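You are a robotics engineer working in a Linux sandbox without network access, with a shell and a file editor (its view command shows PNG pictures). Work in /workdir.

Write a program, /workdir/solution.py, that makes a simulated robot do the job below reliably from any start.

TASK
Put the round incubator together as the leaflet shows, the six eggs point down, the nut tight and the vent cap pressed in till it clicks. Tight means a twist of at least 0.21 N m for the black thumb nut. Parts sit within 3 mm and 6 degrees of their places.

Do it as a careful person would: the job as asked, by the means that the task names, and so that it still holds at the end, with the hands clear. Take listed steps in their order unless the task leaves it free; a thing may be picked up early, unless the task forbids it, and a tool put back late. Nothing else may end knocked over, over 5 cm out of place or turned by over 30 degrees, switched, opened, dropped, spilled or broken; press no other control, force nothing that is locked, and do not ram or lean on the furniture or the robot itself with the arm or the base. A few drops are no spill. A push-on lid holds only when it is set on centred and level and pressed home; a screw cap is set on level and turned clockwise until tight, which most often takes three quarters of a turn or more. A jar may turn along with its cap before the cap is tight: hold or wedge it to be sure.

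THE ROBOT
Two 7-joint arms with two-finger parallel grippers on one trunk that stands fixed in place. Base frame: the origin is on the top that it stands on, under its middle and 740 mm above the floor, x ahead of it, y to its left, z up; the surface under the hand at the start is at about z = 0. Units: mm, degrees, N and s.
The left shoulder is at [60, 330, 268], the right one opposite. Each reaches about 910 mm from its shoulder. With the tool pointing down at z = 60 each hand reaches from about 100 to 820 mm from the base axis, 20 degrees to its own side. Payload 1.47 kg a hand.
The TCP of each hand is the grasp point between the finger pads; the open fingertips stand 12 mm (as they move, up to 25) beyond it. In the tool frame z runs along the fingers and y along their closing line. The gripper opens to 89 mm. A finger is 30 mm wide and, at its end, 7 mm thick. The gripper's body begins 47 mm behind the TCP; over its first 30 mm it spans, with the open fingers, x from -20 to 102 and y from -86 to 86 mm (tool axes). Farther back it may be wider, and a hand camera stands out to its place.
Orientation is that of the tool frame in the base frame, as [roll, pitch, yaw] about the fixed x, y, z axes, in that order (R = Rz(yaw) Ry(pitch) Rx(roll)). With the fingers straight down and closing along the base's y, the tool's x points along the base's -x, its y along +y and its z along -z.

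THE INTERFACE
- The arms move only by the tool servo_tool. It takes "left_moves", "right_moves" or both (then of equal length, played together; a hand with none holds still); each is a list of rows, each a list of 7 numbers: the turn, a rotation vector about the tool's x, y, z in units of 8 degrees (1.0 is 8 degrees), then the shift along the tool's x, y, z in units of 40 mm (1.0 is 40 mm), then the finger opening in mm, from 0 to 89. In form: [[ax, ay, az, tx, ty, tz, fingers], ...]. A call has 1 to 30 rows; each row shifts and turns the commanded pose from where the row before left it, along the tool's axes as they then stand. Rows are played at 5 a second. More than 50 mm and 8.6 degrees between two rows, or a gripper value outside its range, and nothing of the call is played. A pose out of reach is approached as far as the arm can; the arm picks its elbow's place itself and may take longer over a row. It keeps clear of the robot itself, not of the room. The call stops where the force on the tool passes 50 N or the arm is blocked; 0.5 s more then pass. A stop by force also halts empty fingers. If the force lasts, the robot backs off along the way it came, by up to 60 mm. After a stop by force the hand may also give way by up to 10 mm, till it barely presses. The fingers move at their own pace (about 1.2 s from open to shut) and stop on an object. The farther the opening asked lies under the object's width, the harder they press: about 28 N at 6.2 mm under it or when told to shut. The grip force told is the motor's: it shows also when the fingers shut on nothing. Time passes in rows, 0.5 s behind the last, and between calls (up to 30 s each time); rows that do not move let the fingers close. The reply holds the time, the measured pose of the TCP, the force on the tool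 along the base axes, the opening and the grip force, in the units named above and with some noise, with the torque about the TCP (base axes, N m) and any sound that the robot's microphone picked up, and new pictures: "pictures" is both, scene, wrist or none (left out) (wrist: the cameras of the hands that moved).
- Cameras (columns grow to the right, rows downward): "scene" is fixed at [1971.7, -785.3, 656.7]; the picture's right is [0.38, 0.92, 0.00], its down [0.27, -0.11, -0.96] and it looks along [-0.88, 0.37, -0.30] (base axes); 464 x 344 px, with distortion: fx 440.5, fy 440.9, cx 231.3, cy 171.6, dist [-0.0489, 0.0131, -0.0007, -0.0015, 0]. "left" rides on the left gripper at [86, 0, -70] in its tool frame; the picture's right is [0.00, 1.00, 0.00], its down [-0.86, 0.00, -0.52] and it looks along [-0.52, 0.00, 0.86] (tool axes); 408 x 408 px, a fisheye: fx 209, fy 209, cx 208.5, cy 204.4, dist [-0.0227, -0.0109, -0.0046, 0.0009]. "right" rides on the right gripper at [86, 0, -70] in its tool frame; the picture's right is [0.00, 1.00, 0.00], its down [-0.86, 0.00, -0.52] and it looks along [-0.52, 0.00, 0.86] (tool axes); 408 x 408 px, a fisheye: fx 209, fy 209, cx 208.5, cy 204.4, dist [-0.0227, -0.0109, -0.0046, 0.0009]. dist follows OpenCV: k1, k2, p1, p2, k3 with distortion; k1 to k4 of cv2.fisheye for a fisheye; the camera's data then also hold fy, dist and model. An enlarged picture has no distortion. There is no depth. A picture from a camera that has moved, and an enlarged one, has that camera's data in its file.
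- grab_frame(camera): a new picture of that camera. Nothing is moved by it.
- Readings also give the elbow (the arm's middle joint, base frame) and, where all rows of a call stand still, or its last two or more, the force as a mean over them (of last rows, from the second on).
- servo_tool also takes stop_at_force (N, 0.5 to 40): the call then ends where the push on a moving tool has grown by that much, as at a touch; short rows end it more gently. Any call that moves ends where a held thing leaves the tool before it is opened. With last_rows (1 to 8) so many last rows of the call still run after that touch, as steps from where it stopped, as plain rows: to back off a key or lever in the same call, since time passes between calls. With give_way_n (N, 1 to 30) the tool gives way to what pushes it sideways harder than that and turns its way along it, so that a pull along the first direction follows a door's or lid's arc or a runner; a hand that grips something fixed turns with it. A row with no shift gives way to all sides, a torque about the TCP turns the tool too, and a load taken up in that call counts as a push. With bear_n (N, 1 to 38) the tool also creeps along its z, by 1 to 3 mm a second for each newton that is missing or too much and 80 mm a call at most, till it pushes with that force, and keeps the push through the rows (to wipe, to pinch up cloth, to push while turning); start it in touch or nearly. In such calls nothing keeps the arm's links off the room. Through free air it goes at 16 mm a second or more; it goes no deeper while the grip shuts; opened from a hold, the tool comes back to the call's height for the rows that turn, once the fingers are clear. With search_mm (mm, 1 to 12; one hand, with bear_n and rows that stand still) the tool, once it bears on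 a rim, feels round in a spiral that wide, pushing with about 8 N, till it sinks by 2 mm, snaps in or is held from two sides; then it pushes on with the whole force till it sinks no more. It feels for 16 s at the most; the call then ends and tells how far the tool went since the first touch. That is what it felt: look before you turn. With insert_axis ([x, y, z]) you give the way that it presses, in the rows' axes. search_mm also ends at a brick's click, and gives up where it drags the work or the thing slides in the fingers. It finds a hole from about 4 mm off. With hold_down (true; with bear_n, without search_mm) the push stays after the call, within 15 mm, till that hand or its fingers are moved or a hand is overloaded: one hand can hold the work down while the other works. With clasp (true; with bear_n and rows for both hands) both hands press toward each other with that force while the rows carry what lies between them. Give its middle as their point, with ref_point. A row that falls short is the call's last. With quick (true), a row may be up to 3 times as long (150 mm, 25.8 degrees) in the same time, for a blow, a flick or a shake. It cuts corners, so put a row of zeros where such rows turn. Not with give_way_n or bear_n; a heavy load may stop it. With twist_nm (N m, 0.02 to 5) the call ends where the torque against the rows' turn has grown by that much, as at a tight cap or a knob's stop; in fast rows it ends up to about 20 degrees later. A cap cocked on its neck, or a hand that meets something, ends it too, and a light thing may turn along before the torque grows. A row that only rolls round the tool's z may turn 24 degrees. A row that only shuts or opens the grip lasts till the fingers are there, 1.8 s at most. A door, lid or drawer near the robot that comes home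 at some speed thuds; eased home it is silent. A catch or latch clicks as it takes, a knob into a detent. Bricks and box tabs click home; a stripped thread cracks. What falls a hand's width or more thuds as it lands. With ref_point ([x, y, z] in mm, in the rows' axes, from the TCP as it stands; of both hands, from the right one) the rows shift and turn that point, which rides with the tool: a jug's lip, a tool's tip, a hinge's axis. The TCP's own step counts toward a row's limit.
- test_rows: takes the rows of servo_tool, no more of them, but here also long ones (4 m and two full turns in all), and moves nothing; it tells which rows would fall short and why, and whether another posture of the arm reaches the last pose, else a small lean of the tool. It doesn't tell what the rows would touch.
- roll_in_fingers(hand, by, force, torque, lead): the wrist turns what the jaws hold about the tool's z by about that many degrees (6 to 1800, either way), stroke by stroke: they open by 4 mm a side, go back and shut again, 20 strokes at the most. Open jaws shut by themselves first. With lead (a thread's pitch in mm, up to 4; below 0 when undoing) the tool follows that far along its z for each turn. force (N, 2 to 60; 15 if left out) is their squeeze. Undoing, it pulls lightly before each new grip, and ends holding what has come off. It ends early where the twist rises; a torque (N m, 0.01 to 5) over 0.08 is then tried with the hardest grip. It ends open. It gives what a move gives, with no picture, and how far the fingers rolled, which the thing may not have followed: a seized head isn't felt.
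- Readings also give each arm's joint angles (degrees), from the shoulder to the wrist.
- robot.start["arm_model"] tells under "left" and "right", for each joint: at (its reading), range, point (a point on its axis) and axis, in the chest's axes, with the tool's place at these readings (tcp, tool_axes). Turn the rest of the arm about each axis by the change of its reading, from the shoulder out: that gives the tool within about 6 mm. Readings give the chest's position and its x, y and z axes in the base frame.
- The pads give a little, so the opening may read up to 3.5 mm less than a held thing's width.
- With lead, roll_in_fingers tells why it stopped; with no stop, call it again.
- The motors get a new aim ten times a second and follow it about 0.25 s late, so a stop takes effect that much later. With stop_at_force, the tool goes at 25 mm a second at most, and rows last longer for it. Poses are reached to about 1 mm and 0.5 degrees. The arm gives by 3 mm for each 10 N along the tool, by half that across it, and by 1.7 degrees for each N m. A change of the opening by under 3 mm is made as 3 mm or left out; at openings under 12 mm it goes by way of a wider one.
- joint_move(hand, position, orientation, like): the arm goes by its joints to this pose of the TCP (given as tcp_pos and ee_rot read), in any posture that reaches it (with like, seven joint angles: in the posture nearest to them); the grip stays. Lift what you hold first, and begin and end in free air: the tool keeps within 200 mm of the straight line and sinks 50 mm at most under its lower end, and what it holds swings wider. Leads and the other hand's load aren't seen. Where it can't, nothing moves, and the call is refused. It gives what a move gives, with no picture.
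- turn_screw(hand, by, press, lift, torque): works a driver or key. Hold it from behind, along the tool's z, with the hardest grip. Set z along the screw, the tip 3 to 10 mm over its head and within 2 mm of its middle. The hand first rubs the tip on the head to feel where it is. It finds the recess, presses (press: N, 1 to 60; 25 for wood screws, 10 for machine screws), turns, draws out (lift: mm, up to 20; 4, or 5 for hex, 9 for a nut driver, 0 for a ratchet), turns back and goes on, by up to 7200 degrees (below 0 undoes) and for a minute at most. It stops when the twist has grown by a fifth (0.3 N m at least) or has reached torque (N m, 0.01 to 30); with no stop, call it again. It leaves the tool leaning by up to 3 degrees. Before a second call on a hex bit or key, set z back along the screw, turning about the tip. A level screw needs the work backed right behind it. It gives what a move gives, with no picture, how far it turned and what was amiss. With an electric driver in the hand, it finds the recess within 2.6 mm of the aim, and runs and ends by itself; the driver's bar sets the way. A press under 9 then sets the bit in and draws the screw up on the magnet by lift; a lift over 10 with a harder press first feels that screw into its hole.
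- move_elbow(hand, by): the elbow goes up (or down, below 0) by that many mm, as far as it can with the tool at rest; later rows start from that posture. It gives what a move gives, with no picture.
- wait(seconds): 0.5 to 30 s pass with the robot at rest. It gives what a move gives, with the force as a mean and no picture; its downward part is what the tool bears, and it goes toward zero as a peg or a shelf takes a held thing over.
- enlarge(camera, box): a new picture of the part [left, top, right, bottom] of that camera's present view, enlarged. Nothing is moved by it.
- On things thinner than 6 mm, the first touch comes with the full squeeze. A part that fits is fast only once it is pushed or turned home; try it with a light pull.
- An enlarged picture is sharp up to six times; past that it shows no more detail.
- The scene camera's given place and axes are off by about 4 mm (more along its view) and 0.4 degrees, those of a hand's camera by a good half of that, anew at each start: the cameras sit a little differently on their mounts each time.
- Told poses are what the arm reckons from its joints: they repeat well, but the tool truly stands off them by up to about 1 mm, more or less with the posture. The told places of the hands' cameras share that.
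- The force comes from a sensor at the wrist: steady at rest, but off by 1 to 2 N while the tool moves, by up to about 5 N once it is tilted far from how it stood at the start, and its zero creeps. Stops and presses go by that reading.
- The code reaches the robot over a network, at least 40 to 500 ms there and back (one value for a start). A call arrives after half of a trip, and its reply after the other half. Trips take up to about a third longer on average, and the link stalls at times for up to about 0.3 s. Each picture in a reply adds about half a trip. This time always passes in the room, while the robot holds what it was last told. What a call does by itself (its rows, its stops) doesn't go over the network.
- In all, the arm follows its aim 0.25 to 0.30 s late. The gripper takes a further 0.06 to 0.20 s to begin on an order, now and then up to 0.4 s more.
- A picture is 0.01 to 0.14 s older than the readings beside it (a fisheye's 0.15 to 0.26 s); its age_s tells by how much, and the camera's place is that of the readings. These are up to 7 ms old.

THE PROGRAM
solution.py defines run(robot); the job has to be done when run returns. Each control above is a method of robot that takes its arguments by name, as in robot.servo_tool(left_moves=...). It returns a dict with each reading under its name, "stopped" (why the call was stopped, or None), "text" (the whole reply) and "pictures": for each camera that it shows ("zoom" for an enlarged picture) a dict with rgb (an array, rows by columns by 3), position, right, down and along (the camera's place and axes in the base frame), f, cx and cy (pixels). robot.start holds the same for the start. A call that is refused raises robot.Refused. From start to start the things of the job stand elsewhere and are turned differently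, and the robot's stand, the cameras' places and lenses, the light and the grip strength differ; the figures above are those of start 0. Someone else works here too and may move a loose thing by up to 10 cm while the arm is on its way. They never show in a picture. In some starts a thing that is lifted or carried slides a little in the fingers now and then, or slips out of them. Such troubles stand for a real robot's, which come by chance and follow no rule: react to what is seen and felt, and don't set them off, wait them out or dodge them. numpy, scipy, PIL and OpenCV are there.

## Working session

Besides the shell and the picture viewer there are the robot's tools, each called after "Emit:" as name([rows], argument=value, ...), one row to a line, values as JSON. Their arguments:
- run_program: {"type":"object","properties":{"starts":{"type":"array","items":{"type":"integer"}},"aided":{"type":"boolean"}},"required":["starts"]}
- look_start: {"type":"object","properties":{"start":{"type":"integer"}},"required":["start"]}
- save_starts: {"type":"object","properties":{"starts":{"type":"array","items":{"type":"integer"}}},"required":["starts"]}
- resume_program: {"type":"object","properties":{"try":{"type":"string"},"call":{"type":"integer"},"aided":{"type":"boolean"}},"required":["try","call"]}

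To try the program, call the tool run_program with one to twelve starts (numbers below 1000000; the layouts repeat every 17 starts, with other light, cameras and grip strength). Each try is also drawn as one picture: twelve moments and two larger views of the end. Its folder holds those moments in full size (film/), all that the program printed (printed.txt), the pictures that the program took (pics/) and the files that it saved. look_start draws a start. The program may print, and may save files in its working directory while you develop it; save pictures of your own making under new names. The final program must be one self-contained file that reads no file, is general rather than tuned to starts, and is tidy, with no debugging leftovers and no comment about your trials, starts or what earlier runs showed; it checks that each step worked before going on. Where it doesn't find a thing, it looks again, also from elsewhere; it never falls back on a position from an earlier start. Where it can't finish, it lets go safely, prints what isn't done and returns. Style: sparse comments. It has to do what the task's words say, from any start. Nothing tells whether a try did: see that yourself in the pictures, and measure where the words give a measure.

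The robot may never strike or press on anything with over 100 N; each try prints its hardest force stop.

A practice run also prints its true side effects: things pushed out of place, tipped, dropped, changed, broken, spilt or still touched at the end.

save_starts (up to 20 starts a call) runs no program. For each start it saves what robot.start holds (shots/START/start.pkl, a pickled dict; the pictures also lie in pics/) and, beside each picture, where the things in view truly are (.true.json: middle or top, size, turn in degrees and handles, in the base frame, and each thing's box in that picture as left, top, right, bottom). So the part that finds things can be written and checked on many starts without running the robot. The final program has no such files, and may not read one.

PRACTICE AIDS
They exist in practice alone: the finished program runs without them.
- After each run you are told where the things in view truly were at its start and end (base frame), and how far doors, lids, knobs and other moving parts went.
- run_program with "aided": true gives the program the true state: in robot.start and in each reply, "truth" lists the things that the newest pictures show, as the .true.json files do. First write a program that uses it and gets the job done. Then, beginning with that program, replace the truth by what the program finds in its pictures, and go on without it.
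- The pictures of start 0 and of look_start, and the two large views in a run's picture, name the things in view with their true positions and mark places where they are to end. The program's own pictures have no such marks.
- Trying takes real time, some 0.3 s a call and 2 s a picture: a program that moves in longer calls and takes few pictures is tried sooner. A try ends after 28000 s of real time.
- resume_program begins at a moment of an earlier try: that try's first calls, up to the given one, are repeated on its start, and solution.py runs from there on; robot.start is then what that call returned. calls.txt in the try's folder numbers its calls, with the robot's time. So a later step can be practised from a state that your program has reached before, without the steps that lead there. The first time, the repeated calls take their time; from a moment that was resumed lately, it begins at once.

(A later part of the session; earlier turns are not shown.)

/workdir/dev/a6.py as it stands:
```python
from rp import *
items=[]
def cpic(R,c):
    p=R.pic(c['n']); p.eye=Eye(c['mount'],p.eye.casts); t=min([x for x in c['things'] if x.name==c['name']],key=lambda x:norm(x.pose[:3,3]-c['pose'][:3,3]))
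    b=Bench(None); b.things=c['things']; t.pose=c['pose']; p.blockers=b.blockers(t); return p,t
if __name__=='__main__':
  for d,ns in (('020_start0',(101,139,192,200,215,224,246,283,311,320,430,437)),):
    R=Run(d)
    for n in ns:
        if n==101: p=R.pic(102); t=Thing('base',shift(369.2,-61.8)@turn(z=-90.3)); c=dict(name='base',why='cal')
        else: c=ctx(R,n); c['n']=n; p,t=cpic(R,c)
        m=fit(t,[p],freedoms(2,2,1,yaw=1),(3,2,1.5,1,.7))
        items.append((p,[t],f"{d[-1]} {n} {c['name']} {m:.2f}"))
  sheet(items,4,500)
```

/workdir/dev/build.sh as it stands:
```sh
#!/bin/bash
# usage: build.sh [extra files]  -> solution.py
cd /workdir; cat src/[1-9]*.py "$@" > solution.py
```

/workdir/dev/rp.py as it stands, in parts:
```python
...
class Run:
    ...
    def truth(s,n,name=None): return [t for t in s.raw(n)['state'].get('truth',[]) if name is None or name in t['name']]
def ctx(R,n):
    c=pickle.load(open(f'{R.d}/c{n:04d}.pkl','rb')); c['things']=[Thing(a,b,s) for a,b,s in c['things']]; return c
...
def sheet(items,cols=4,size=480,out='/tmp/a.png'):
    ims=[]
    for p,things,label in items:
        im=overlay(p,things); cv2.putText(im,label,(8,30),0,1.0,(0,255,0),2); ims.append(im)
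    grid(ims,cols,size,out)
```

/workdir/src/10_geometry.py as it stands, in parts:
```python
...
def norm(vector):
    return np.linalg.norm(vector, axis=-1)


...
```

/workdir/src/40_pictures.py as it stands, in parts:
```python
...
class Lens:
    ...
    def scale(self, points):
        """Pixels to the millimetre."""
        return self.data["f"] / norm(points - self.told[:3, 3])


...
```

```bash
cd /workdir; sed -i 's/not 2.5 < tilt_of(self.bench.stand.pose) < 20/not 2.8 < tilt_of(self.bench.stand.pose) < 20/' src/90_job.py; grep -n "print(" src/*.py; dev/build.sh dev/dbg.py; python -c "import solution" && rm -f log.txt; grep -n "def move_stand" -A22 src/90_job.py
```

```text
src/90_job.py:308:            print(trouble)
src/90_job.py:416:        print(np.round(twists, 2))
src/90_job.py:493:    print("Not done: " + "; ".join(undone) if undone else "The incubator is put together.")
339:    def move_stand(self, home=None):
340-        """Lifts the leaflet's stand home, or else aside."""
341-        rig, stand = self.rig, self.bench.stand
342-        plan = plan_stand_move(self.bench, self.bench.stand_places(home))
343-        if not plan:
344-            raise Trouble("no way to move the leaflet's stand was found")
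345-        hand, grip, end = plan.hand, stand.pose @ plan.grasp, plan.goal @ plan.grasp
346-        self.approach(hand, backward(grip, BACK_OFF), plan.entry, STAND_OPENING, [grip, *plan.path, end])
347-        if self.stand_home is None:
348-            self.stand_home = levelled(stand.pose)
349-        if not rig.move(hand, grip, stride=5, stop_at_force=3)["stopped"] and 0.5 < rig.grip(hand, 0) < 8:
350-            with self.braced():
351-                rig.go(hand, *plan.path, stride=8, twirl=2)
352-            rig.move(hand, upward(rig.tool(hand), -40), stride=3, stop_at_force=3)
353-        rig.grip(hand, STAND_OPENING)
354-        stand.pose = rig.tool(hand) @ inverse(plan.grasp)
355-        rig.move(hand, backward(rig.tool(hand), BACK_OFF))
356-        self.bench.take_stock(self.survey())
357-
358-    # The steps
359-
360-    def free_parts(self):
361-        """Lifts the leaflet's stand aside if it rests on something; gives whether that is not needed."""
```

Emit:
run_program(starts=[1,6,12,15], aided=true)

```text
start 1: the program ran to its end; ended at 1184 s after 621 calls; force stops 0; side effects: none; picture: runs/048_start1/film.png
truly, at the start (base frame, mm): round incubator base middle [474.0, 48.0, 46.0], turned 180.0 degrees; water pot middle [687.0, 176.0, 13.0], turned -77.0 degrees; water pot middle [605.0, -39.0, 13.0], turned -179.0 degrees; water pot middle [618.0, 110.0, 13.0], turned 161.0 degrees; egg carousel middle [796.0, -38.0, 17.0], turned 121.0 degrees; hatching egg middle [648.0, -46.0, 21.0], turned -64.0 degrees; hatching egg middle [97.0, 103.0, 27.0], turned 49.0 degrees; hatching egg middle [151.0, 216.0, 27.0], turned 109.0 degrees; hatching egg middle [311.0, 156.0, 32.0], turned 176.0 degrees; hatching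 egg middle [415.0, 266.0, 27.0], turned -23.0 degrees; hatching egg middle [297.0, 225.0, 27.0], turned -80.0 degrees; clear dome middle [277.0, -36.0, 48.0], turned -150.0 degrees; black thumb nut middle [713.0, 355.0, 9.0], turned 148.0 degrees; vent cap middle [810.0, 127.0, 13.0], turned 0.0 degrees; hatching egg holder middle [242.0, 132.0, 13.0], turned 174.0 degrees
truly, at the end (base frame, mm): round incubator base middle [474.0, 48.0, 46.0], turned 180.0 degrees; egg carousel middle [474.0, 40.0, 59.0], turned 60.0 degrees; hatching egg middle [503.0, -10.0, 73.0], turned -140.0 degrees; hatching egg middle [445.0, -11.0, 73.0], turned 50.0 degrees; hatching egg middle [416.0, 39.0, 73.0], turned 170.0 degrees; hatching egg middle [444.0, 90.0, 73.0], turned -124.0 degrees; hatching egg middle [504.0, 90.0, 73.0], turned 7.0 degrees; hatching egg middle [532.0, 39.0, 73.0], turned -79.0 degrees; clear dome middle [474.0, 40.0, 96.0], turned -165.0 degrees; black thumb nut middle [474.0, 40.0, 85.0], turned 107.0 degrees; vent cap middle [474.0, 40.0, 146.0], turned -15.0 degrees
the carousel is not where it was expected
joint_move was refused: it found no way there; nothing moved
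[ 0.    0.   -0.06 -0.07 -0.03 -0.01  0.16  0.18  0.18  0.21  0.31  0.36  0.34]
The incubator is put together.

start 6: the program ran to its end; ended at 931 s after 504 calls; force stops 0; side effects: none; picture: runs/048_start6/film.png
truly, at the start (base frame, mm): round incubator base middle [435.0, 85.0, 46.0], turned -172.0 degrees; water pot middle [595.0, 241.0, 13.0], turned 170.0 degrees; water pot middle [502.0, -127.0, 13.0], turned 63.0 degrees; water pot middle [898.0, 190.0, 13.0], turned -161.0 degrees; egg carousel middle [654.0, -11.0, 17.0], turned 179.0 degrees; hatching egg middle [412.0, -94.0, 27.0], turned 115.0 degrees; hatching egg middle [171.0, 58.0, 31.0], turned 179.0 degrees; hatching egg middle [350.0, 323.0, 27.0], turned -56.0 degrees; hatching egg middle [238.0, 123.0, 31.0], turned 179.0 degrees; hatching egg middle [177.0, 303.0, 27.0], turned -39.0 degrees; hatching egg middle [256.0, 319.0, 27.0], turned -48.0 degrees; clear dome middle [210.0, -90.0, 48.0], turned -180.0 degrees; black thumb nut middle [781.0, 136.0, 9.0], turned -108.0 degrees; vent cap middle [669.0, 275.0, 13.0], turned 100.0 degrees; hatching egg holder middle [172.0, 91.0, 13.0], turned 179.0 degrees
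truly, at the end (base frame, mm): round incubator base middle [435.0, 85.0, 46.0], turned -172.0 degrees; egg carousel middle [436.0, 77.0, 59.0], turned -173.0 degrees; hatching egg middle [414.0, 23.0, 73.0], turned 122.0 degrees; hatching egg middle [494.0, 85.0, 73.0], turned -142.0 degrees; hatching egg middle [458.0, 131.0, 73.0], turned -34.0 degrees; hatching egg middle [378.0, 69.0, 73.0], turned -172.0 degrees; hatching egg middle [472.0, 31.0, 73.0], turned 12.0 degrees; hatching egg middle [401.0, 123.0, 73.0], turned 6.0 degrees; clear dome middle [436.0, 77.0, 96.0], turned 172.0 degrees; black thumb nut middle [436.0, 77.0, 85.0], turned -145.0 degrees; vent cap middle [436.0, 77.0, 146.0], turned 78.0 degrees
[0.   0.   0.02 0.04 0.06 0.24 0.27 0.29 0.4  0.44]
The incubator is put together.

start 12: the program ran to its end; ended at 1412 s after 895 calls; force stops 0; side effects: none; picture: runs/048_start12/film.png
truly, at the start (base frame, mm): round incubator base middle [480.0, 53.0, 46.0], turned -180.0 degrees; water pot middle [713.0, 205.0, 13.0], turned -124.0 degrees; water pot middle [844.0, 64.0, 13.0], turned -106.0 degrees; water pot middle [912.0, 165.0, 13.0], turned -39.0 degrees; egg carousel middle [687.0, -21.0, 17.0], turned 91.0 degrees; hatching egg middle [394.0, 226.0, 27.0], turned -177.0 degrees; hatching egg middle [417.0, -132.0, 27.0], turned -41.0 degrees; hatching egg middle [150.0, 68.0, 31.0], turned 174.0 degrees; hatching egg middle [469.0, 219.0, 27.0], turned -76.0 degrees; hatching egg middle [500.0, -136.0, 27.0], turned -101.0 degrees; hatching egg middle [301.0, 267.0, 21.0], turned 97.0 degrees; clear dome middle [260.0, -90.0, 48.0], turned -180.0 degrees; black thumb nut middle [681.0, 310.0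, 9.0], turned -74.0 degrees; vent cap middle [802.0, -194.0, 13.0], turned -138.0 degrees; leaflet middle [472.0, -308.0, 133.0], turned -178.0 degrees; hatching egg holder middle [219.0, 95.0, 13.0], turned 174.0 degrees
truly, at the end (base frame, mm): round incubator base middle [480.0, 53.0, 46.0], turned 180.0 degrees; egg carousel middle [480.0, 45.0, 59.0], turned 119.0 degrees; hatching egg middle [510.0, 94.0, 73.0], turned -178.0 degrees; hatching egg middle [539.0, 44.0, 73.0], turned -42.0 degrees; hatching egg middle [422.0, 45.0, 73.0], turned 175.0 degrees; hatching egg middle [452.0, 95.0, 73.0], turned -92.0 degrees; hatching egg middle [451.0, -6.0, 73.0], turned -102.0 degrees; hatching egg middle [509.0, -6.0, 76.0], turned -148.0 degrees; clear dome middle [260.0, -90.0, 48.0], turned -180.0 degrees; black thumb nut middle [480.0, 45.0, 85.0], turned -113.0 degrees; vent cap middle [802.0, -194.0, 13.0], turned -138.0 degrees; leaflet middle [472.0, -308.0, 133.0], turned -178.0 degrees
[0.   0.   0.08 0.12 0.02 0.18 0.23 0.32 0.35]
the egg is not where it was expected
the egg is not where it was expected
the egg is not where it was expected
the egg is not where it was expected
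the egg is not where it was expected
the egg is not where it was expected
the egg is not where it was expected
the egg is not where it was expected
the egg is not where it was expected
the egg is not where it was expected
the egg is not where it was expected
the egg is not where it was expected
the egg is not where it was expected
the egg is not where it was expected
the egg is not where it was expected
the egg did not go in
the egg is not where it was expected
the egg is not where it was expected
the egg is not where it was expected
the fingers did not close on the egg
Not done: put the eggs in; put the dome on; put the cap in; press the cap home

start 15: the program ran to its end; ended at 921 s after 439 calls; force stops 0; side effects: none; picture: runs/048_start15/film.png
truly, at the start (base frame, mm): round incubator base middle [466.0, 203.0, 46.0], turned 1.0 degrees; water pot middle [525.0, -12.0, 13.0], turned 52.0 degrees; water pot middle [638.0, 282.0, 13.0], turned -96.0 degrees; water pot middle [871.0, -24.0, 13.0], turned -97.0 degrees; egg carousel middle [676.0, 25.0, 17.0], turned -178.0 degrees; hatching egg middle [311.0, 67.0, 31.0], turned -180.0 degrees; hatching egg middle [415.0, 9.0, 27.0], turned 22.0 degrees; hatching egg middle [99.0, 185.0, 27.0], turned 47.0 degrees; hatching egg middle [245.0, 67.0, 31.0], turned 105.0 degrees; hatching egg middle [314.0, 279.0, 27.0], turned -127.0 degrees; hatching egg middle [228.0, 254.0, 27.0], turned -145.0 degrees; clear dome middle [260.0, -90.0, 48.0], turned -180.0 degrees; black thumb nut middle [730.0, 317.0, 9.0], turned -148.0 degrees; vent cap middle [860.0, 96.0, 13.0], turned -151.0 degrees; leaflet middle [390.0, -307.0, 133.0], turned -178.0 degrees; hatching egg holder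 middle [245.0, 100.0, 13.0], turned 180.0 degrees
truly, at the end (base frame, mm): round incubator base middle [466.0, 203.0, 46.0], turned 1.0 degrees; egg carousel middle [466.0, 212.0, 59.0], turned -179.0 degrees; hatching egg middle [436.0, 261.0, 73.0], turned 137.0 degrees; hatching egg middle [496.0, 162.0, 73.0], turned 38.0 degrees; hatching egg middle [524.0, 213.0, 73.0], turned 47.0 degrees; hatching egg middle [439.0, 161.0, 73.0], turned 122.0 degrees; hatching egg middle [408.0, 211.0, 73.0], turned -125.0 degrees; hatching egg middle [494.0, 263.0, 73.0], turned -79.0 degrees; clear dome middle [466.0, 212.0, 96.0], turned -134.0 degrees; black thumb nut middle [466.0, 211.0, 85.0], turned -170.0 degrees; vent cap middle [466.0, 212.0, 146.0], turned -120.0 degrees; leaflet middle [390.0, -307.0, 133.0], turned -178.0 degrees
the nut is not where it was expected
[ 0.    0.   -0.06 -0.19  0.11  0.18  0.36  0.36]
The incubator is put together.
```

```bash
cd /workdir; for s in 1 6; do grep -E "STAND|leaflet|!!|stock" runs/048_start$s/log.txt | sed -E 's/stock \[.*\)\] /stock /' | cut -c1-200; echo; done; grep -n "PLAN egg" runs/048_start12/log.txt | sed -n 6,8p | cut -c1-200
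```

```text
  50.8 #41 stock [ 796.8 -244.4   18.2] tilt 4.2 yaw 135.1
 103.2 #69 STAND 174 [ 797.5 -246.1   16.1] tilt 4.7 yaw 135.2 ('right', array([ -0.,  53., 265.]), 51, '[ 777.5 -346.1    0. ] tilt 0.0 yaw -179.8')
 136.9 #77       truth leaflet [777.0, -347.0, 150.0] tilt 1 yaw -180.0
 140.5 #79       truth leaflet [780.0, -345.0, 133.0] tilt 0 yaw -180.0
 190.6 #120 stock [ 781.6 -343.5    1.4] tilt 0.8 yaw -179.2
 326.0 #192 !! take the carousel is not where it was expected
 382.2 #217 !! call joint_move was refused: it found no way there; nothing moved
1102.5 #569 STAND 49 [ 781.6 -343.5    1.4] tilt 0.8 yaw -179.2 ('right', array([  0.,  53., 265.]), 53, '[ 797.5 -246.1    0. ] tilt 0.0 yaw 135.2')
1123.6 #577       truth leaflet [798.0, -245.0, 151.0] tilt 1 yaw 135.0
1126.2 #578       truth leaflet [798.0, -245.0, 133.0] tilt 0 yaw 135.0
1176.2 #619 stock [ 799.6 -243.9    0.7] tilt 0.8 yaw 135.8

  44.4 #41 stock [841.8  23.1  17.7] tilt 9.9 yaw 46.3
  91.9 #69 STAND 426 [840.9  23.6  16.3] tilt 9.8 yaw 46.3 ('right', array([ -0.,  53., 265.]), 48, '[ 860.9 -196.4    0. ] tilt 0.0 yaw 46.3')
 124.2 #77       truth leaflet [877.0, -204.0, 167.0] tilt 10 yaw 46.0
 126.7 #78       truth leaflet [860.0, -195.0, 152.0] tilt 1 yaw 47.0
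 129.3 #79       truth leaflet [862.0, -196.0, 133.0] tilt 0 yaw 46.0
 172.6 #120 stock [ 863.  -194.     0.8] tilt 1.1 yaw 46.3
 852.2 #451 STAND 49 [ 863.  -194.     0.8] tilt 1.1 yaw 46.3 ('right', array([ -0.,  53., 265.]), 53, '[830.9  23.6   0. ] tilt 0.0 yaw 46.3')
 866.8 #458       truth leaflet [860.0, -194.0, 133.0] tilt 0 yaw 47.0
 873.5 #459       truth leaflet [828.0, 21.0, 146.0] tilt 1 yaw 47.0
 877.9 #462       truth leaflet [832.0, 21.0, 133.0] tilt 0 yaw 46.0
 923.5 #503 stock [832.   23.2   2. ] tilt 1.1 yaw 45.9

152: 617.0 #325 PLAN egg left [152.8  65.7   3.8] tilt 3.9 yaw -0.3 lean 4 heading -75 -> [421.9  44.6  46. ] tilt 0.0 yaw -0.8 final
165: 642.2 #344 PLAN egg left [329.6 268.3  18.2] tilt 84.0 yaw -70.4 lean 6 heading 2 -> [366.6 253.8  18.2] tilt 84.0 yaw -85.4 relay
183: 676.7 #370 PLAN egg left [379.5 229.8   0. ] tilt 0.0 yaw 0.0 lean 0 heading -15 -> [508.3  -7.3  46. ] tilt 0.0 yaw 29.1 final
```

```bash
cd /workdir; awk '/PLAN egg/{n++} n>=6' runs/048_start12/log.txt | sed -E 's/stock \[.*\(.egg., (\[[^]]*\], [0-9]*)\)\] .*/stock egg \1/' | cut -c1-190 | head -150
```

```text
 617.0 #325 PLAN egg left [152.8  65.7   3.8] tilt 3.9 yaw -0.3 lean 4 heading -75 -> [421.9  44.6  46. ] tilt 0.0 yaw -0.8 final
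 619.9 #328   examine egg 0.88 [151.8  66.8   3.9] tilt 2.4 yaw -0.3 moved [-1.04  1.12  0.15]
 624.1 #331   measure egg [0.84 0.84] [151.8  67.1   3.9] tilt 2.4 yaw -0.3 moved [-0.06  0.32  0.  ]
 626.3 #332   take True 41.2 20.1
 631.3 #333       truth hatching egg [422.0, 46.0, 109.0] tilt 2 yaw 174.0
 631.3 #334   hold [0.84] [-0.48  0.26 -0.   -0.   -0.3   0.  ] width 41.2
 631.3 #335   measure carousel [0.8 0.8] [480.   43.4  42. ] tilt 0.0 yaw -0.9 moved [ 0.12 -0.4   0.  ]
 634.5 #337       truth hatching egg [422.0, 45.0, 90.0] tilt 2 yaw 174.0
 639.8 #341     servo_tool {'stop_at_force': 3} stopped: stopped in row 8 (left hand): touch heard: None
 639.8 #341       truth hatching egg [422.0, 45.0, 74.0] tilt 2 yaw 174.0
 639.8 #341   lower [ 0.03 -0.36  0.07] [-0.2  0.1  0.4]
 641.0 #342       truth hatching egg [422.0, 45.0, 73.0] tilt 0 yaw 175.0
 642.2 #344   measure egg [0.9 0.9] [424.5  42.5  46.1] tilt 4.6 yaw -0.8 moved [ 2.39 -1.38  0.09]
 642.2 #344 PLAN egg left [329.6 268.3  18.2] tilt 84.0 yaw -70.4 lean 6 heading 2 -> [366.6 253.8  18.2] tilt 84.0 yaw -85.4 relay
 649.2 #349   examine egg 0.79 [328.6 268.9  18.2] tilt 84.0 yaw -67.8 moved [-0.97  0.57  0.  ]
 653.7 #352   measure egg [0.83 0.83] [327.9 268.8  18.2] tilt 84.0 yaw -67.8 moved [-0.76 -0.12  0.  ]
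 655.7 #353   take True 40.9 20.2
 657.4 #354       truth hatching egg [339.0, 259.0, 51.0] tilt 84 yaw 78.0
 657.4 #355   hold [0.66 0.6  0.74] [-3.64  0.57 16.25  0.   26.17 -0.  ] width 40.9
 657.4 #355   ONWARD [405.2 213.9  30.4] tilt 109.7 yaw -148.8 relay
 659.6 #356       truth hatching egg [386.0, 219.0, 69.0] tilt 84 yaw 78.0
 659.6 #357   hold [0.69 0.69 0.73] [ 0.4   0.1  -0.04  0.   -0.17  0.  ] width 40.9
 662.9 #359       truth hatching egg [386.0, 220.0, 41.0] tilt 85 yaw 78.0
 667.6 #363       truth hatching egg [386.0, 219.0, 32.0] tilt 84 yaw 78.0
 667.6 #363   lower [-0.07 -0.14 -4.52] [-0.1 -0.1 -1. ]
 668.8 #364       truth hatching egg [379.0, 228.0, 21.0] tilt 98 yaw 75.0
 670.0 #366   measure egg [0.2 0.9] [406.  224.8  28.1] tilt 104.7 yaw -170.8 moved [ 0.95 10.97 -2.29]
 670.0 #366 !! mount the egg is not where it was expected
 676.7 #370   examine egg 0.66 [379.5 229.8   0. ] tilt 0.0 yaw 0.0 moved [-0.  0.  0.]
 676.7 #370   find_on_table egg True [379.5 229.8   0. ] tilt 0.0 yaw 0.0
 676.7 #370   find_again egg [379.5 229.8   0. ] tilt 0.0 yaw 0.0
 676.7 #370 PLAN egg left [379.5 229.8   0. ] tilt 0.0 yaw 0.0 lean 0 heading -15 -> [508.3  -7.3  46. ] tilt 0.0 yaw 29.1 final
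 681.5 #374   examine egg 0.53 [408.9 228.2  18.2] tilt 84.0 yaw 73.2 moved [29.36 -1.65 18.24]
 681.5 #374 !! take the egg is not where it was expected
 688.3 #378   examine egg 0.68 [380.7 229.8   0. ] tilt 0.0 yaw 0.0 moved [ 0. -0.  0.]
 688.3 #378   find_on_table egg True [380.7 229.8   0. ] tilt 0.0 yaw 0.0
 688.3 #378   find_again egg [380.7 229.8   0. ] tilt 0.0 yaw 0.0
 688.3 #378 PLAN egg right [380.7 229.8   0. ] tilt 0.0 yaw 0.0 lean 0 heading 60 -> [508.3  -7.3  46. ] tilt 0.0 yaw -15.9 final
 698.1 #383   examine egg 0.53 [405.7 226.3  18.2] tilt 84.0 yaw 76.2 moved [25.02 -3.56 18.24]
 698.1 #383 !! take the egg is not where it was expected
 704.9 #387   examine egg 0.61 [403.4 231.8  18.2] tilt 84.0 yaw 54.3 moved [26.21 -1.16 18.24]
 704.9 #387   find_on_table egg True [403.4 231.8  18.2] tilt 84.0 yaw 54.3
 704.9 #387   find_again egg [403.4 231.8  18.2] tilt 84.0 yaw 54.3
 704.9 #387 PLAN egg right [403.4 231.8  18.2] tilt 84.0 yaw 54.3 lean 24 heading -181 -> [400. 240.   0.] tilt 0.0 yaw -135.0 relay
 711.3 #391   examine egg 0.47 [346.2 233.5  18.2] tilt 84.0 yaw 119.9 moved [-57.21   1.69   0.  ]
 711.3 #391 !! take the egg is not where it was expected
 718.3 #395   examine egg 0.71 [402.4 228.1  18.2] tilt 84.0 yaw 64.5 moved [32.55  1.2  18.24]
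 718.3 #395   find_on_table egg True [402.4 228.1  18.2] tilt 84.0 yaw 64.5
 718.3 #395   find_again egg [402.4 228.1  18.2] tilt 84.0 yaw 64.5
 718.3 #395 PLAN egg right [402.4 228.1  18.2] tilt 84.0 yaw 64.5 lean 36 heading -181 -> [400. 240.   0.] tilt 0.0 yaw -105.0 relay
 723.2 #399   examine egg 0.58 [346.  234.3  18.2] tilt 84.0 yaw 107.6 moved [-56.36   6.15   0.  ]
 723.2 #399   take False 59.7 0.1
 723.2 #399 PLAN egg left [346.  234.3  18.2] tilt 84.0 yaw 107.6 lean 24 heading -5 -> [360. 220.   0.] tilt 0.0 yaw 75.0 relay
 735.4 #406   examine egg 0.55 [350.9 231.2  18.2] tilt 84.0 yaw 108.9 moved [ 4.9  -3.03  0.  ]
 735.4 #406 !! take the egg is not where it was expected
 742.1 #410   examine egg 0.66 [381.3 229.7   0. ] tilt 0.0 yaw 0.0 moved [ 0. -0.  0.]
 742.1 #410   find_on_table egg True [381.3 229.7   0. ] tilt 0.0 yaw 0.0
 742.1 #410   find_again egg [381.3 229.7   0. ] tilt 0.0 yaw 0.0
 742.1 #410 PLAN egg left [381.3 229.7   0. ] tilt 0.0 yaw 0.0 lean 0 heading -15 -> [508.3  -7.3  46. ] tilt 0.0 yaw 29.1 final
 747.3 #414   examine egg 0.52 [408.9 228.   18.2] tilt 84.0 yaw 73.1 moved [27.56 -1.74 18.24]
 747.3 #414 !! take the egg is not where it was expected
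 754.1 #418   examine egg 0.7 [379.8 230.1   0. ] tilt 0.0 yaw 0.0 moved [-0.01  0.    0.  ]
 754.1 #418   find_on_table egg True [379.8 230.1   0. ] tilt 0.0 yaw 0.0
 754.1 #418   find_again egg [379.8 230.1   0. ] tilt 0.0 yaw 0.0
 754.1 #418 PLAN egg right [379.8 230.1   0. ] tilt 0.0 yaw 0.0 lean 0 heading 60 -> [508.3  -7.3  46. ] tilt 0.0 yaw -15.9 final
 761.5 #423   examine egg 0.56 [405.3 225.3  18.2] tilt 84.0 yaw 75.7 moved [25.47 -4.78 18.24]
 761.5 #423   take False 59.7 0.1
 761.5 #423 PLAN egg right [405.3 225.3  18.2] tilt 84.0 yaw 75.7 lean 30 heading -191 -> [400. 240.   0.] tilt 0.0 yaw -75.0 relay
 766.4 #426   examine egg 0.49 [345.8 235.5  18.2] tilt 84.0 yaw 84.5 moved [-59.54  10.16   0.  ]
 766.4 #426 !! take the egg is not where it was expected
 773.4 #430   examine egg 0.71 [402.2 228.9  18.2] tilt 84.0 yaw 60.4 moved [32.32  0.81 18.24]
 773.4 #430   find_on_table egg True [402.2 228.9  18.2] tilt 84.0 yaw 60.4
 773.4 #430   find_again egg [402.2 228.9  18.2] tilt 84.0 yaw 60.4
 773.4 #430 PLAN egg right [402.2 228.9  18.2] tilt 84.0 yaw 60.4 lean 24 heading -181 -> [400. 240.   0.] tilt 0.0 yaw -135.0 relay
 778.1 #434   examine egg 0.48 [402.7 230.   18.2] tilt 84.0 yaw 59.0 moved [0.53 1.17 0.  ]
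 778.1 #434 !! take the egg is not where it was expected
 785.0 #438   examine egg 0.71 [402.3 228.3  18.2] tilt 84.0 yaw 61.6 moved [32.89  1.33 18.24]
 785.0 #438   find_on_table egg True [402.3 228.3  18.2] tilt 84.0 yaw 61.6
 785.0 #438   find_again egg [402.3 228.3  18.2] tilt 84.0 yaw 61.6
 785.0 #438 PLAN egg right [402.3 228.3  18.2] tilt 84.0 yaw 61.6 lean 36 heading -181 -> [400. 240.   0.] tilt 0.0 yaw -105.0 relay
 790.0 #442   examine egg 0.54 [346.4 233.1  18.2] tilt 84.0 yaw 112.8 moved [-55.94   4.8    0.  ]
 790.0 #442 !! take the egg is not where it was expected
 798.0 #447   examine egg 0.8 [402.1 229.2  18.2] tilt 84.0 yaw -17.8 moved [32.6   1.63 18.24]
 798.0 #447   find_on_table egg True [402.1 229.2  18.2] tilt 84.0 yaw -17.8
 798.0 #447   find_again egg [402.1 229.2  18.2] tilt 84.0 yaw -17.8
 798.0 #447 PLAN egg right [402.1 229.2  18.2] tilt 84.0 yaw -17.8 lean 30 heading -180 -> [400. 240.   0.] tilt 0.0 yaw -135.0 relay
 802.7 #451   examine egg 0.54 [344.3 231.9  18.2] tilt 84.0 yaw -165.5 moved [-57.76   2.78   0.  ]
 802.7 #451 !! take the egg is not where it was expected
 809.6 #455   examine egg 0.76 [402.2 228.2  18.2] tilt 84.0 yaw 62.7 moved [34.07  0.44 18.24]
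 809.6 #455   find_on_table egg True [402.2 228.2  18.2] tilt 84.0 yaw 62.7
 809.6 #455   find_again egg [402.2 228.2  18.2] tilt 84.0 yaw 62.7
 809.6 #455 PLAN egg left [402.2 228.2  18.2] tilt 84.0 yaw 62.7 lean 6 heading -181 -> [373.8 247.7  18.2] tilt 84.0 yaw -132.3 relay
 820.1 #460   examine egg 0.47 [405.3 227.3  18.2] tilt 84.0 yaw 59.9 moved [ 3.15 -0.93  0.  ]
 820.1 #460 !! take the egg is not where it was expected
 826.9 #464   examine egg 0.72 [404.9 226.9  18.2] tilt 84.0 yaw 76.3 moved [25.   -1.07 18.24]
 826.9 #464   find_on_table egg True [404.9 226.9  18.2] tilt 84.0 yaw 76.3
 826.9 #464   find_again egg [404.9 226.9  18.2] tilt 84.0 yaw 76.3
 826.9 #464 PLAN egg right [404.9 226.9  18.2] tilt 84.0 yaw 76.3 lean 0 heading -3 -> [375.1 222.8  18.2] tilt 84.0 yaw 136.3 relay
 838.4 #469   examine egg 0.51 [407.  230.   18.2] tilt 84.0 yaw 78.5 moved [2.14 3.12 0.  ]
 838.4 #469 !! take the egg is not where it was expected
 845.2 #473   examine egg 0.69 [406.3 226.8  18.2] tilt 84.0 yaw 77.5 moved [30.29 -2.96 18.24]
 845.2 #473   find_on_table egg True [406.3 226.8  18.2] tilt 84.0 yaw 77.5
 845.2 #473   find_again egg [406.3 226.8  18.2] tilt 84.0 yaw 77.5
 845.2 #473 PLAN egg right [406.3 226.8  18.2] tilt 84.0 yaw 77.5 lean 24 heading -188 -> [400. 240.   0.] tilt 0.0 yaw -90.0 relay
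 853.1 #477   examine egg 0.45 [402.  227.9  18.2] tilt 84.0 yaw 78.9 moved [-4.24  1.08  0.  ]
 853.1 #477 !! take the egg is not where it was expected
 859.9 #481   examine egg 0.73 [402.  229.2  18.2] tilt 84.0 yaw 27.0 moved [32.06  1.55 18.24]
 859.9 #481   find_on_table egg True [402.  229.2  18.2] tilt 84.0 yaw 27.0
 859.9 #481   find_again egg [402.  229.2  18.2] tilt 84.0 yaw 27.0
 859.9 #481 PLAN egg left [402.  229.2  18.2] tilt 84.0 yaw 27.0 lean 36 heading 0 -> [427.3 239.8  18.2] tilt 84.0 yaw 27.0 relay
 868.6 #486   examine egg 0.74 [349.8 233.3  18.2] tilt 84.0 yaw 139.0 moved [-52.23   4.15   0.  ]
 868.6 #486   take False 60.1 0.1
 868.6 #486 PLAN egg left [349.8 233.3  18.2] tilt 84.0 yaw 139.0 lean 42 heading -8 -> [360. 220.   0.] tilt 0.0 yaw -135.0 relay
 870.8 #489   examine egg 0.86 [347.7 233.4  18.2] tilt 84.0 yaw 139.2 moved [-2.1   0.06  0.  ]
 875.2 #492   measure egg [0.86 0.86] [348.1 233.3  18.2] tilt 84.0 yaw 139.2 moved [ 0.38 -0.1   0.  ]
 877.2 #493   take True 40.3 20.1
 881.0 #494       truth hatching egg [361.0, 220.0, 64.0] tilt 176 yaw 94.0
 881.0 #495   hold [0.93] [ 0.07  1.03  0.07 -0.   -0.01  0.  ] width 40.3
 884.2 #497       truth hatching egg [360.0, 221.0, 37.0] tilt 177 yaw 94.0
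 888.7 #501       truth hatching egg [359.0, 221.0, 28.0] tilt 177 yaw 94.0
 888.7 #501   lower [-0.46 -0.7  -4.02] [-0.2  0.1 -0.4]
 890.0 #502       truth hatching egg [361.0, 223.0, 27.0] tilt 180 yaw 93.0
 891.2 #504   measure egg [0.4  0.66] [359.3 219.9   0.1] tilt 5.0 yaw -135.1 moved [-0.27  0.64  0.11]
 891.2 #504 PLAN egg left [359.5 219.3   0. ] tilt 0.0 yaw -135.0 lean 0 heading -15 -> [508.3  -7.3  46. ] tilt 0.0 yaw -105.9 final
 895.4 #507   examine egg 0.61 [362.1 221.8   0. ] tilt 0.0 yaw -135.0 moved [2.56 2.49 0.  ]
 899.7 #510   measure FAILED egg [0.47 0.42]
 899.7 #510 !! take the egg is not where it was expected
 907.4 #515   examine egg 0.71 [362.3 222.5   0. ] tilt 0.0 yaw 0.0 moved [-0.03  0.01  0.  ]
 907.4 #515   find_on_table egg True [362.3 222.5   0. ] tilt 0.0 yaw 0.0
 907.4 #515   find_again egg [362.3 222.5   0. ] tilt 0.0 yaw 0.0
 907.4 #515 PLAN egg right [362.3 222.5   0. ] tilt 0.0 yaw 0.0 lean 0 heading 60 -> [508.3  -7.3  46. ] tilt 0.0 yaw -15.9 final
 915.2 #520   examine egg 0.6 [359.6 224.7   0. ] tilt 0.0 yaw 0.0 moved [-2.7   2.21  0.  ]
 919.8 #523   measure FAILED egg [0.44 0.44]
 919.8 #523 !! take the egg is not where it was expected
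 927.4 #528   examine egg 0.67 [358.6 224.7   0. ] tilt 0.0 yaw 0.0 moved [ 0.11 -0.04  0.  ]
 927.4 #528   find_on_table egg True [358.6 224.7   0. ] tilt 0.0 yaw 0.0
 927.4 #528   find_again egg [358.6 224.7   0. ] tilt 0.0 yaw 0.0
 927.4 #528 PLAN egg left [358.6 224.7   0. ] tilt 0.0 yaw 0.0 lean 0 heading -60 -> [508.3  -7.3  46. ] tilt 0.0 yaw 74.1 final
 936.1 #533   examine egg 0.62 [361.5 220.8   0. ] tilt 0.0 yaw 0.0 moved [ 2.89 -3.87  0.  ]
 940.7 #536   measure egg [0.51 0.52] [361.8 219.9  -0. ] tilt 0.0 yaw 0.0 moved [ 0.3  -0.92 -0.  ]
 942.9 #537   take True 41.2 20.3
 949.5 #538       truth hatching egg [566.0, -7.0, 100.0] tilt 180 yaw 156.0
 951.1 #539       truth hatching egg [506.0, -7.0, 109.0] tilt 180 yaw 167.0
 951.1 #540   hold [0.54 0.43 0.45] [-0.56  1.13 -0.    0.   -0.17 -0.  ] width 41.2
 951.1 #541   measure carousel [0.73 0.74] [480.4  44.2  42. ] tilt 0.0 yaw -0.8 moved [0.32 0.82 0.  ]
 954.6 #543       truth hatching egg [506.0, -6.0, 89.0] tilt 179 yaw 167.0
 958.3 #546     servo_tool {'stop_at_force': 3} stopped: stopped in row 5 (left hand): touch heard: None
 958.3 #546       truth hatching egg [507.0, -6.0, 80.0] tilt 180 yaw 167.0
 958.3 #546   lower [1.25 0.05 7.1 ] [ 1.8  0.5 -0.6]
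 959.6 #548   hold [0.56 0.52 0.54] [ 0.23 -0.06  0.    0.   -0.21 -0.  ] width 41.2
```

```bash
cd /workdir/dev; cat > t23.py <<'E'
from a6 import *
R=Run('048_start12'); items=[]
for n in (349,352,355,357,374,383,391,489,495,507,510,540):
    c=ctx(R,n); c['n']=n; p,t=cpic(R,c)
    T=min([x for x in R.truth(n,'hatching egg') if x['name']=='hatching egg'],key=lambda x:norm(x['centre']-t.middle))
    print(n,c['why'],T['centre'],T['tilt'],T['yaw'],t.middle,p.scale(t.middle))
    p.data=dict(p.data,rgb=np.uint8(p.data['rgb']*(0.55+0.45*p.clear[...,None])))
    items.append((p,[t],str(n)))
sheet(items,4,450)
E
python t23.py
```

```text
349 mount/take/locate [301.0, 267.0, 21.0] 84 97.0 [302.3  267.4   21.11] 4.103379289044035
352 mount/take/measure [301.0, 267.0, 21.0] 84 97.0 [301.41 266.59  21.11] 3.722996189514861
355 mount/deliver/check_hold [339.0, 259.0, 51.0] 84 78.0 [338.71 259.6   52.3 ] 3.7273808909103776
357 mount/deliver/check_hold [386.0, 219.0, 69.0] 84 78.0 [379.98 219.43  53.86] 3.9428916639199207
374 mount/take/locate [379.0, 230.0, 21.0] 99 73.0 [379.5  229.8   27.48] 4.140595502046377
383 mount/take/locate [379.0, 230.0, 21.0] 99 73.0 [380.67 229.82  27.48] 4.1759297823145305
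391 mount/take/locate [379.0, 230.0, 21.0] 99 73.0 [376.06 232.27  21.11] 4.172987660850216
489 mount/take/locate [379.0, 230.0, 21.0] 99 73.0 [376.85 229.61  21.11] 4.146693267383862
495 mount/deliver/check_hold [361.0, 220.0, 64.0] 176 94.0 [360.69 219.44  59.23] 3.7258635396089246
507 mount/take/locate [361.0, 223.0, 27.0] 180 93.0 [359.54 219.3   27.48] 4.153930262976473
510 mount/take/measure [361.0, 223.0, 27.0] 180 93.0 [362.1  221.8   27.48] 3.725673294632669
540 mount/deliver/check_hold [506.0, -7.0, 109.0] 180 167.0 [509.47  -6.4  109.88] 3.7424402404400907
```

View /tmp/a.png

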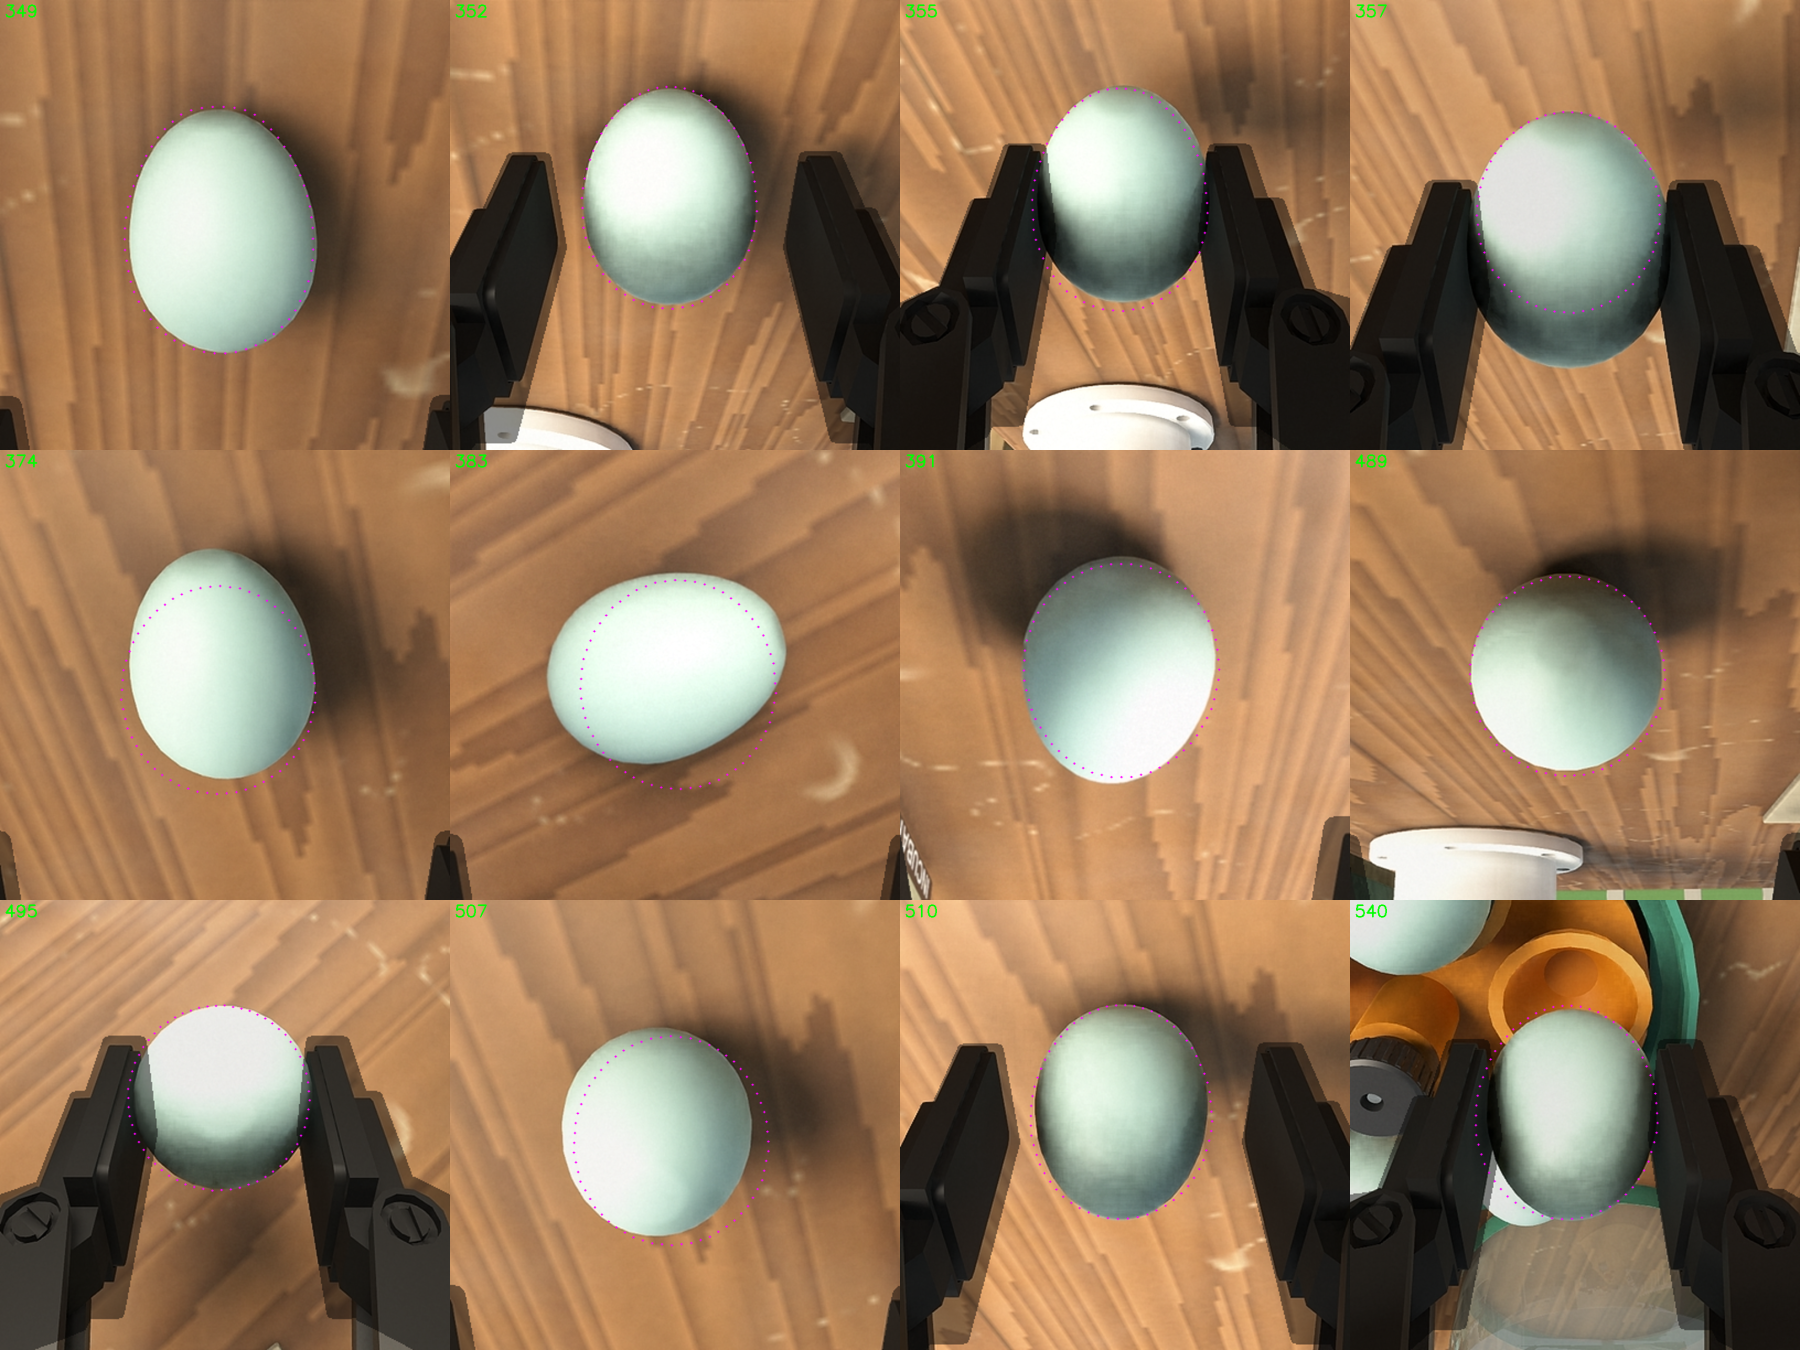

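```bash
cd /workdir; cp -r src src_bak3; grep -h "  hold" runs/0[34]*/log.txt | grep -E "hold \[[0-9. ]{9,}\]" | cut -c1-120 | head -70; echo; grep -h "  examine" runs/04[178]*/log.txt | grep "tilt 0.0" | awk '{print $4, int($5*10)/10}' | sort | uniq -c | awk '{printf "%s:%s×%s  ", $2,$3,$1}'
```

```text
 294.1 #168   hold [0.61 0.65] [ 0.08 -0.34  0.1  -0.   -0.08  0.  ] width 30.9
 656.7 #262   hold [0.65 0.71] [-1.15  0.83 -0.   -0.   -0.21  0.  ] width 41.6
 803.6 #346   hold [0.7  0.77] [ 1.27  0.74  0.16 -0.   -3.11  0.  ] width 41.2
 846.0 #368   hold [0.18 0.83] [ 0.09  0.71  6.85 -0.   -0.    0.  ] width 46.4
 690.2 #307   hold [0.64 0.62] [ 0.23  0.08 -0.1  -0.   -0.17 -0.  ] width 41.5
 797.8 #352   hold [0.73 0.69] [ 0.69  0.62 -0.31  0.   -0.12 -0.  ] width 41.5
 835.6 #372   hold [0.31 0.84] [-6.38 -0.69  7.18  0.   -0.06 -0.  ] width 48.0
 109.4 #80   hold [0.29 0.94] [ 6.75  0.8  11.12  0.    0.29 -0.  ] width 40.3
 684.1 #295   hold [0.69 0.61] [-0.65  0.01  0.    0.   -0.19  0.  ] width 41.5
 826.8 #379   hold [0.73 0.74] [ 1.19 -0.87 -0.25  0.   -0.11  0.  ] width 41.5
 707.7 #319   hold [0.69 0.46] [ 0.13  0.24 -0.06 -0.   -0.02 -0.  ] width 41.6
 775.4 #341   hold [0.67 0.26] [-0.87  1.52  0.39 -0.   -0.18 -0.  ] width 41.6
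 269.3 #200   hold [0.69 0.74] [-0.83 -0.04  0.37 -0.    0.79 -0.  ] width 41.7
 277.8 #209   hold [0.72 0.75] [-0.15 -0.09  0.07 -0.    0.12  0.  ] width 41.7
 286.1 #218   hold [0.7  0.73] [-0.09 -0.29  0.04  0.    0.04  0.  ] width 41.7
 294.4 #227   hold [0.72 0.74] [ 0.21  0.15 -0.1   0.    0.03  0.  ] width 41.7
 306.0 #236   hold [0.74 0.54] [-0.24 -0.18  0.11  0.   -0.1   0.  ] width 41.7
 709.4 #369   hold [0.64 0.65] [-0.09  0.82  0.02 -0.   -0.19 -0.  ] width 40.5
 737.4 #390   hold [0.71 0.54] [-0.11  0.85  0.   -0.   -0.17  0.  ] width 41.7
 919.6 #518   hold [0.58 0.41] [-0.46 -0.85  0.21 -0.   -0.22  0.  ] width 39.9
 690.2 #342   hold [0.63 0.39] [ 0.24  1.29 -0.17 -0.   -0.03 -0.  ] width 41.3
 567.2 #289   hold [0.58 0.49] [ 1.23  0.38 -0.01  0.    0.01  0.  ] width 41.6
 664.8 #357   hold [0.74 0.74] [-0.06  0.45 -0.   -0.   -0.15 -0.  ] width 41.2
 762.7 #329   hold [0.5  0.32] [-0.29  1.42  0.06 -0.   -0.12 -0.  ] width 41.6
 838.0 #371   hold [0.72 0.42] [ 0.15  0.99 -0.03 -0.   -0.21 -0.  ] width 40.8
 914.4 #400   hold [0.64 0.36] [ 0.12 -1.22 -0.05  0.   -0.27  0.  ] width 41.6
 292.5 #168   hold [0.07 0.13] [0. 0. 0. 0. 0. 0.] width 29.7
 425.2 #231   hold [0.22 0.91] [-0.42  1.32  6.32  0.   -0.03 -0.19] width 29.7
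 712.6 #301   hold [0.7  0.68] [-0.32  0.95  0.14  0.   -0.22 -0.  ] width 41.3
 817.7 #366   hold [0.6  0.69] [ 1.1   0.64 -2.41 -0.    0.85  0.  ] width 40.2
 116.8 #83   hold [0.68 0.98] [ 0.59 -0.51 -2.41 -0.   -0.26 -0.  ] width 41.1
 295.9 #217   hold [0.68 0.98] [ 0.48  0.84 -2.54  0.   -0.67 -0.  ] width 42.0
 689.1 #391   hold [0.66 0.42] [-0.52  1.04  0.11  0.   -0.04 -0.  ] width 40.5
 843.8 #494   hold [0.36 0.47] [-13.89  -0.79  20.69  -0.    13.89   0.  ] width 39.6
 846.1 #497   hold [0.46 0.59] [-17.69  -0.27 -12.65  -0.    19.1   -0.  ] width 39.6
 195.8 #125   hold [0.68 0.49] [-0.55  0.65 -0.24 -0.    0.22  0.  ] width 40.2
 715.9 #319   hold [0.52 0.42] [-1.11 -0.63  0.24  0.    0.06 -0.  ] width 40.8
 727.9 #328   hold [0.52 0.65] [-1.72  0.81 -0.26 -0.    0.59 -0.  ] width 40.8
 770.6 #350   hold [0.74 0.83] [ 0.19  0.05 -0.93 -0.   -3.3  -0.  ] width 41.5
 177.4 #103   hold [0.72 0.37] [-0.63 -0.57  0.28 -0.    1.23 -0.  ] width 41.6
 217.2 #125   hold [0.7  0.54] [-0.56  0.19  0.25 -0.    1.25 -0.  ] width 40.9
 943.7 #386   hold [0.71 0.56] [-1.15 -0.22  0.83  0.   -0.2   0.  ] width 40.0
 975.1 #404   hold [0.59 0.35] [-1.09 -0.42  0.23  0.   -0.63 -0.  ] width 39.6
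 742.9 #374   hold [0.6  0.3  0.73] [ 1.16 -0.13 -1.14 -0.   -4.96  0.  ] width 41.3
 794.8 #368   hold [0.66 0.31 0.72] [ 0.04 -0.51  0.43 -0.   -2.33 -0.  ] width 41.7
 994.8 #501   hold [0.73 0.58 0.63] [ 0.14  0.9   0.    0.   -0.11 -0.  ] width 41.7
 657.4 #355   hold [0.66 0.6  0.74] [-3.64  0.57 16.25  0.   26.17 -0.  ] width 40.9
 659.6 #357   hold [0.69 0.69 0.73] [ 0.4   0.1  -0.04  0.   -0.17  0.  ] width 40.9
 951.1 #540   hold [0.54 0.43 0.45] [-0.56  1.13 -0.    0.   -0.17 -0.  ] width 41.2
 959.6 #548   hold [0.56 0.52 0.54] [ 0.23 -0.06  0.    0.   -0.21 -0.  ] width 41.2
 968.8 #557   hold [0.58 0.47 0.46] [ 0.01 -0.01 -0.   -0.   -0.2   0.  ] width 41.2
 978.3 #566   hold [0.56 0.47 0.54] [ 0.12  0.12 -0.    0.   -0.19 -0.  ] width 41.2
 987.8 #575   hold [0.57 0.43 0.49] [-0.15 -0.19  0.   -0.   -0.24 -0.  ] width 41.2
 994.0 #581   hold [0.56 0.23 0.58] [ 0.2   0.07  0.    0.    0.1  -0.  ] width 41.2
1003.2 #584   hold [0.65 0.65 0.64] [ 0.1  -0.13  0.    0.   -0.15 -0.  ] width 41.2
1071.5 #628   hold [0.56 0.6  0.49] [-0.9   1.   -0.   -0.   -0.13 -0.  ] width 40.9
1081.3 #637   hold [0.53 0.47 0.55] [ 0.13 -0.1  -0.    0.   -0.18 -0.  ] width 40.9
1090.9 #646   hold [0.57 0.59 0.52] [-0.18  0.41  0.01 -0.   -0.13  0.  ] width 40.9
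 693.3 #304   hold [0.74 0.27 0.91] [ 1.08  0.53  0.61  0.   -6.2   0.  ] width 41.3
 626.2 #300   hold [0.6  0.42 0.77] [-1.64  1.26  2.99 -0.    0.33  0.  ] width 40.6
 758.5 #386   hold [0.6  0.4  0.74] [ 2.98 -0.36 -1.27 -0.   -5.7   0.  ] width 41.3

cap:0.6×1  cap:0.8×2  cap:0.9×10  carousel:0.7×2  carousel:0.8×3  carousel:0.9×15  dome:0.9×9  egg:0.5×1  egg:0.6×13  egg:0.7×4  egg:0.8×4  egg:0.9×51  nut:0.6×1  nut:0.7×4  nut:0.8×8  nut:0.9×2  pot:0.7×1  pot:0.9×49  
```

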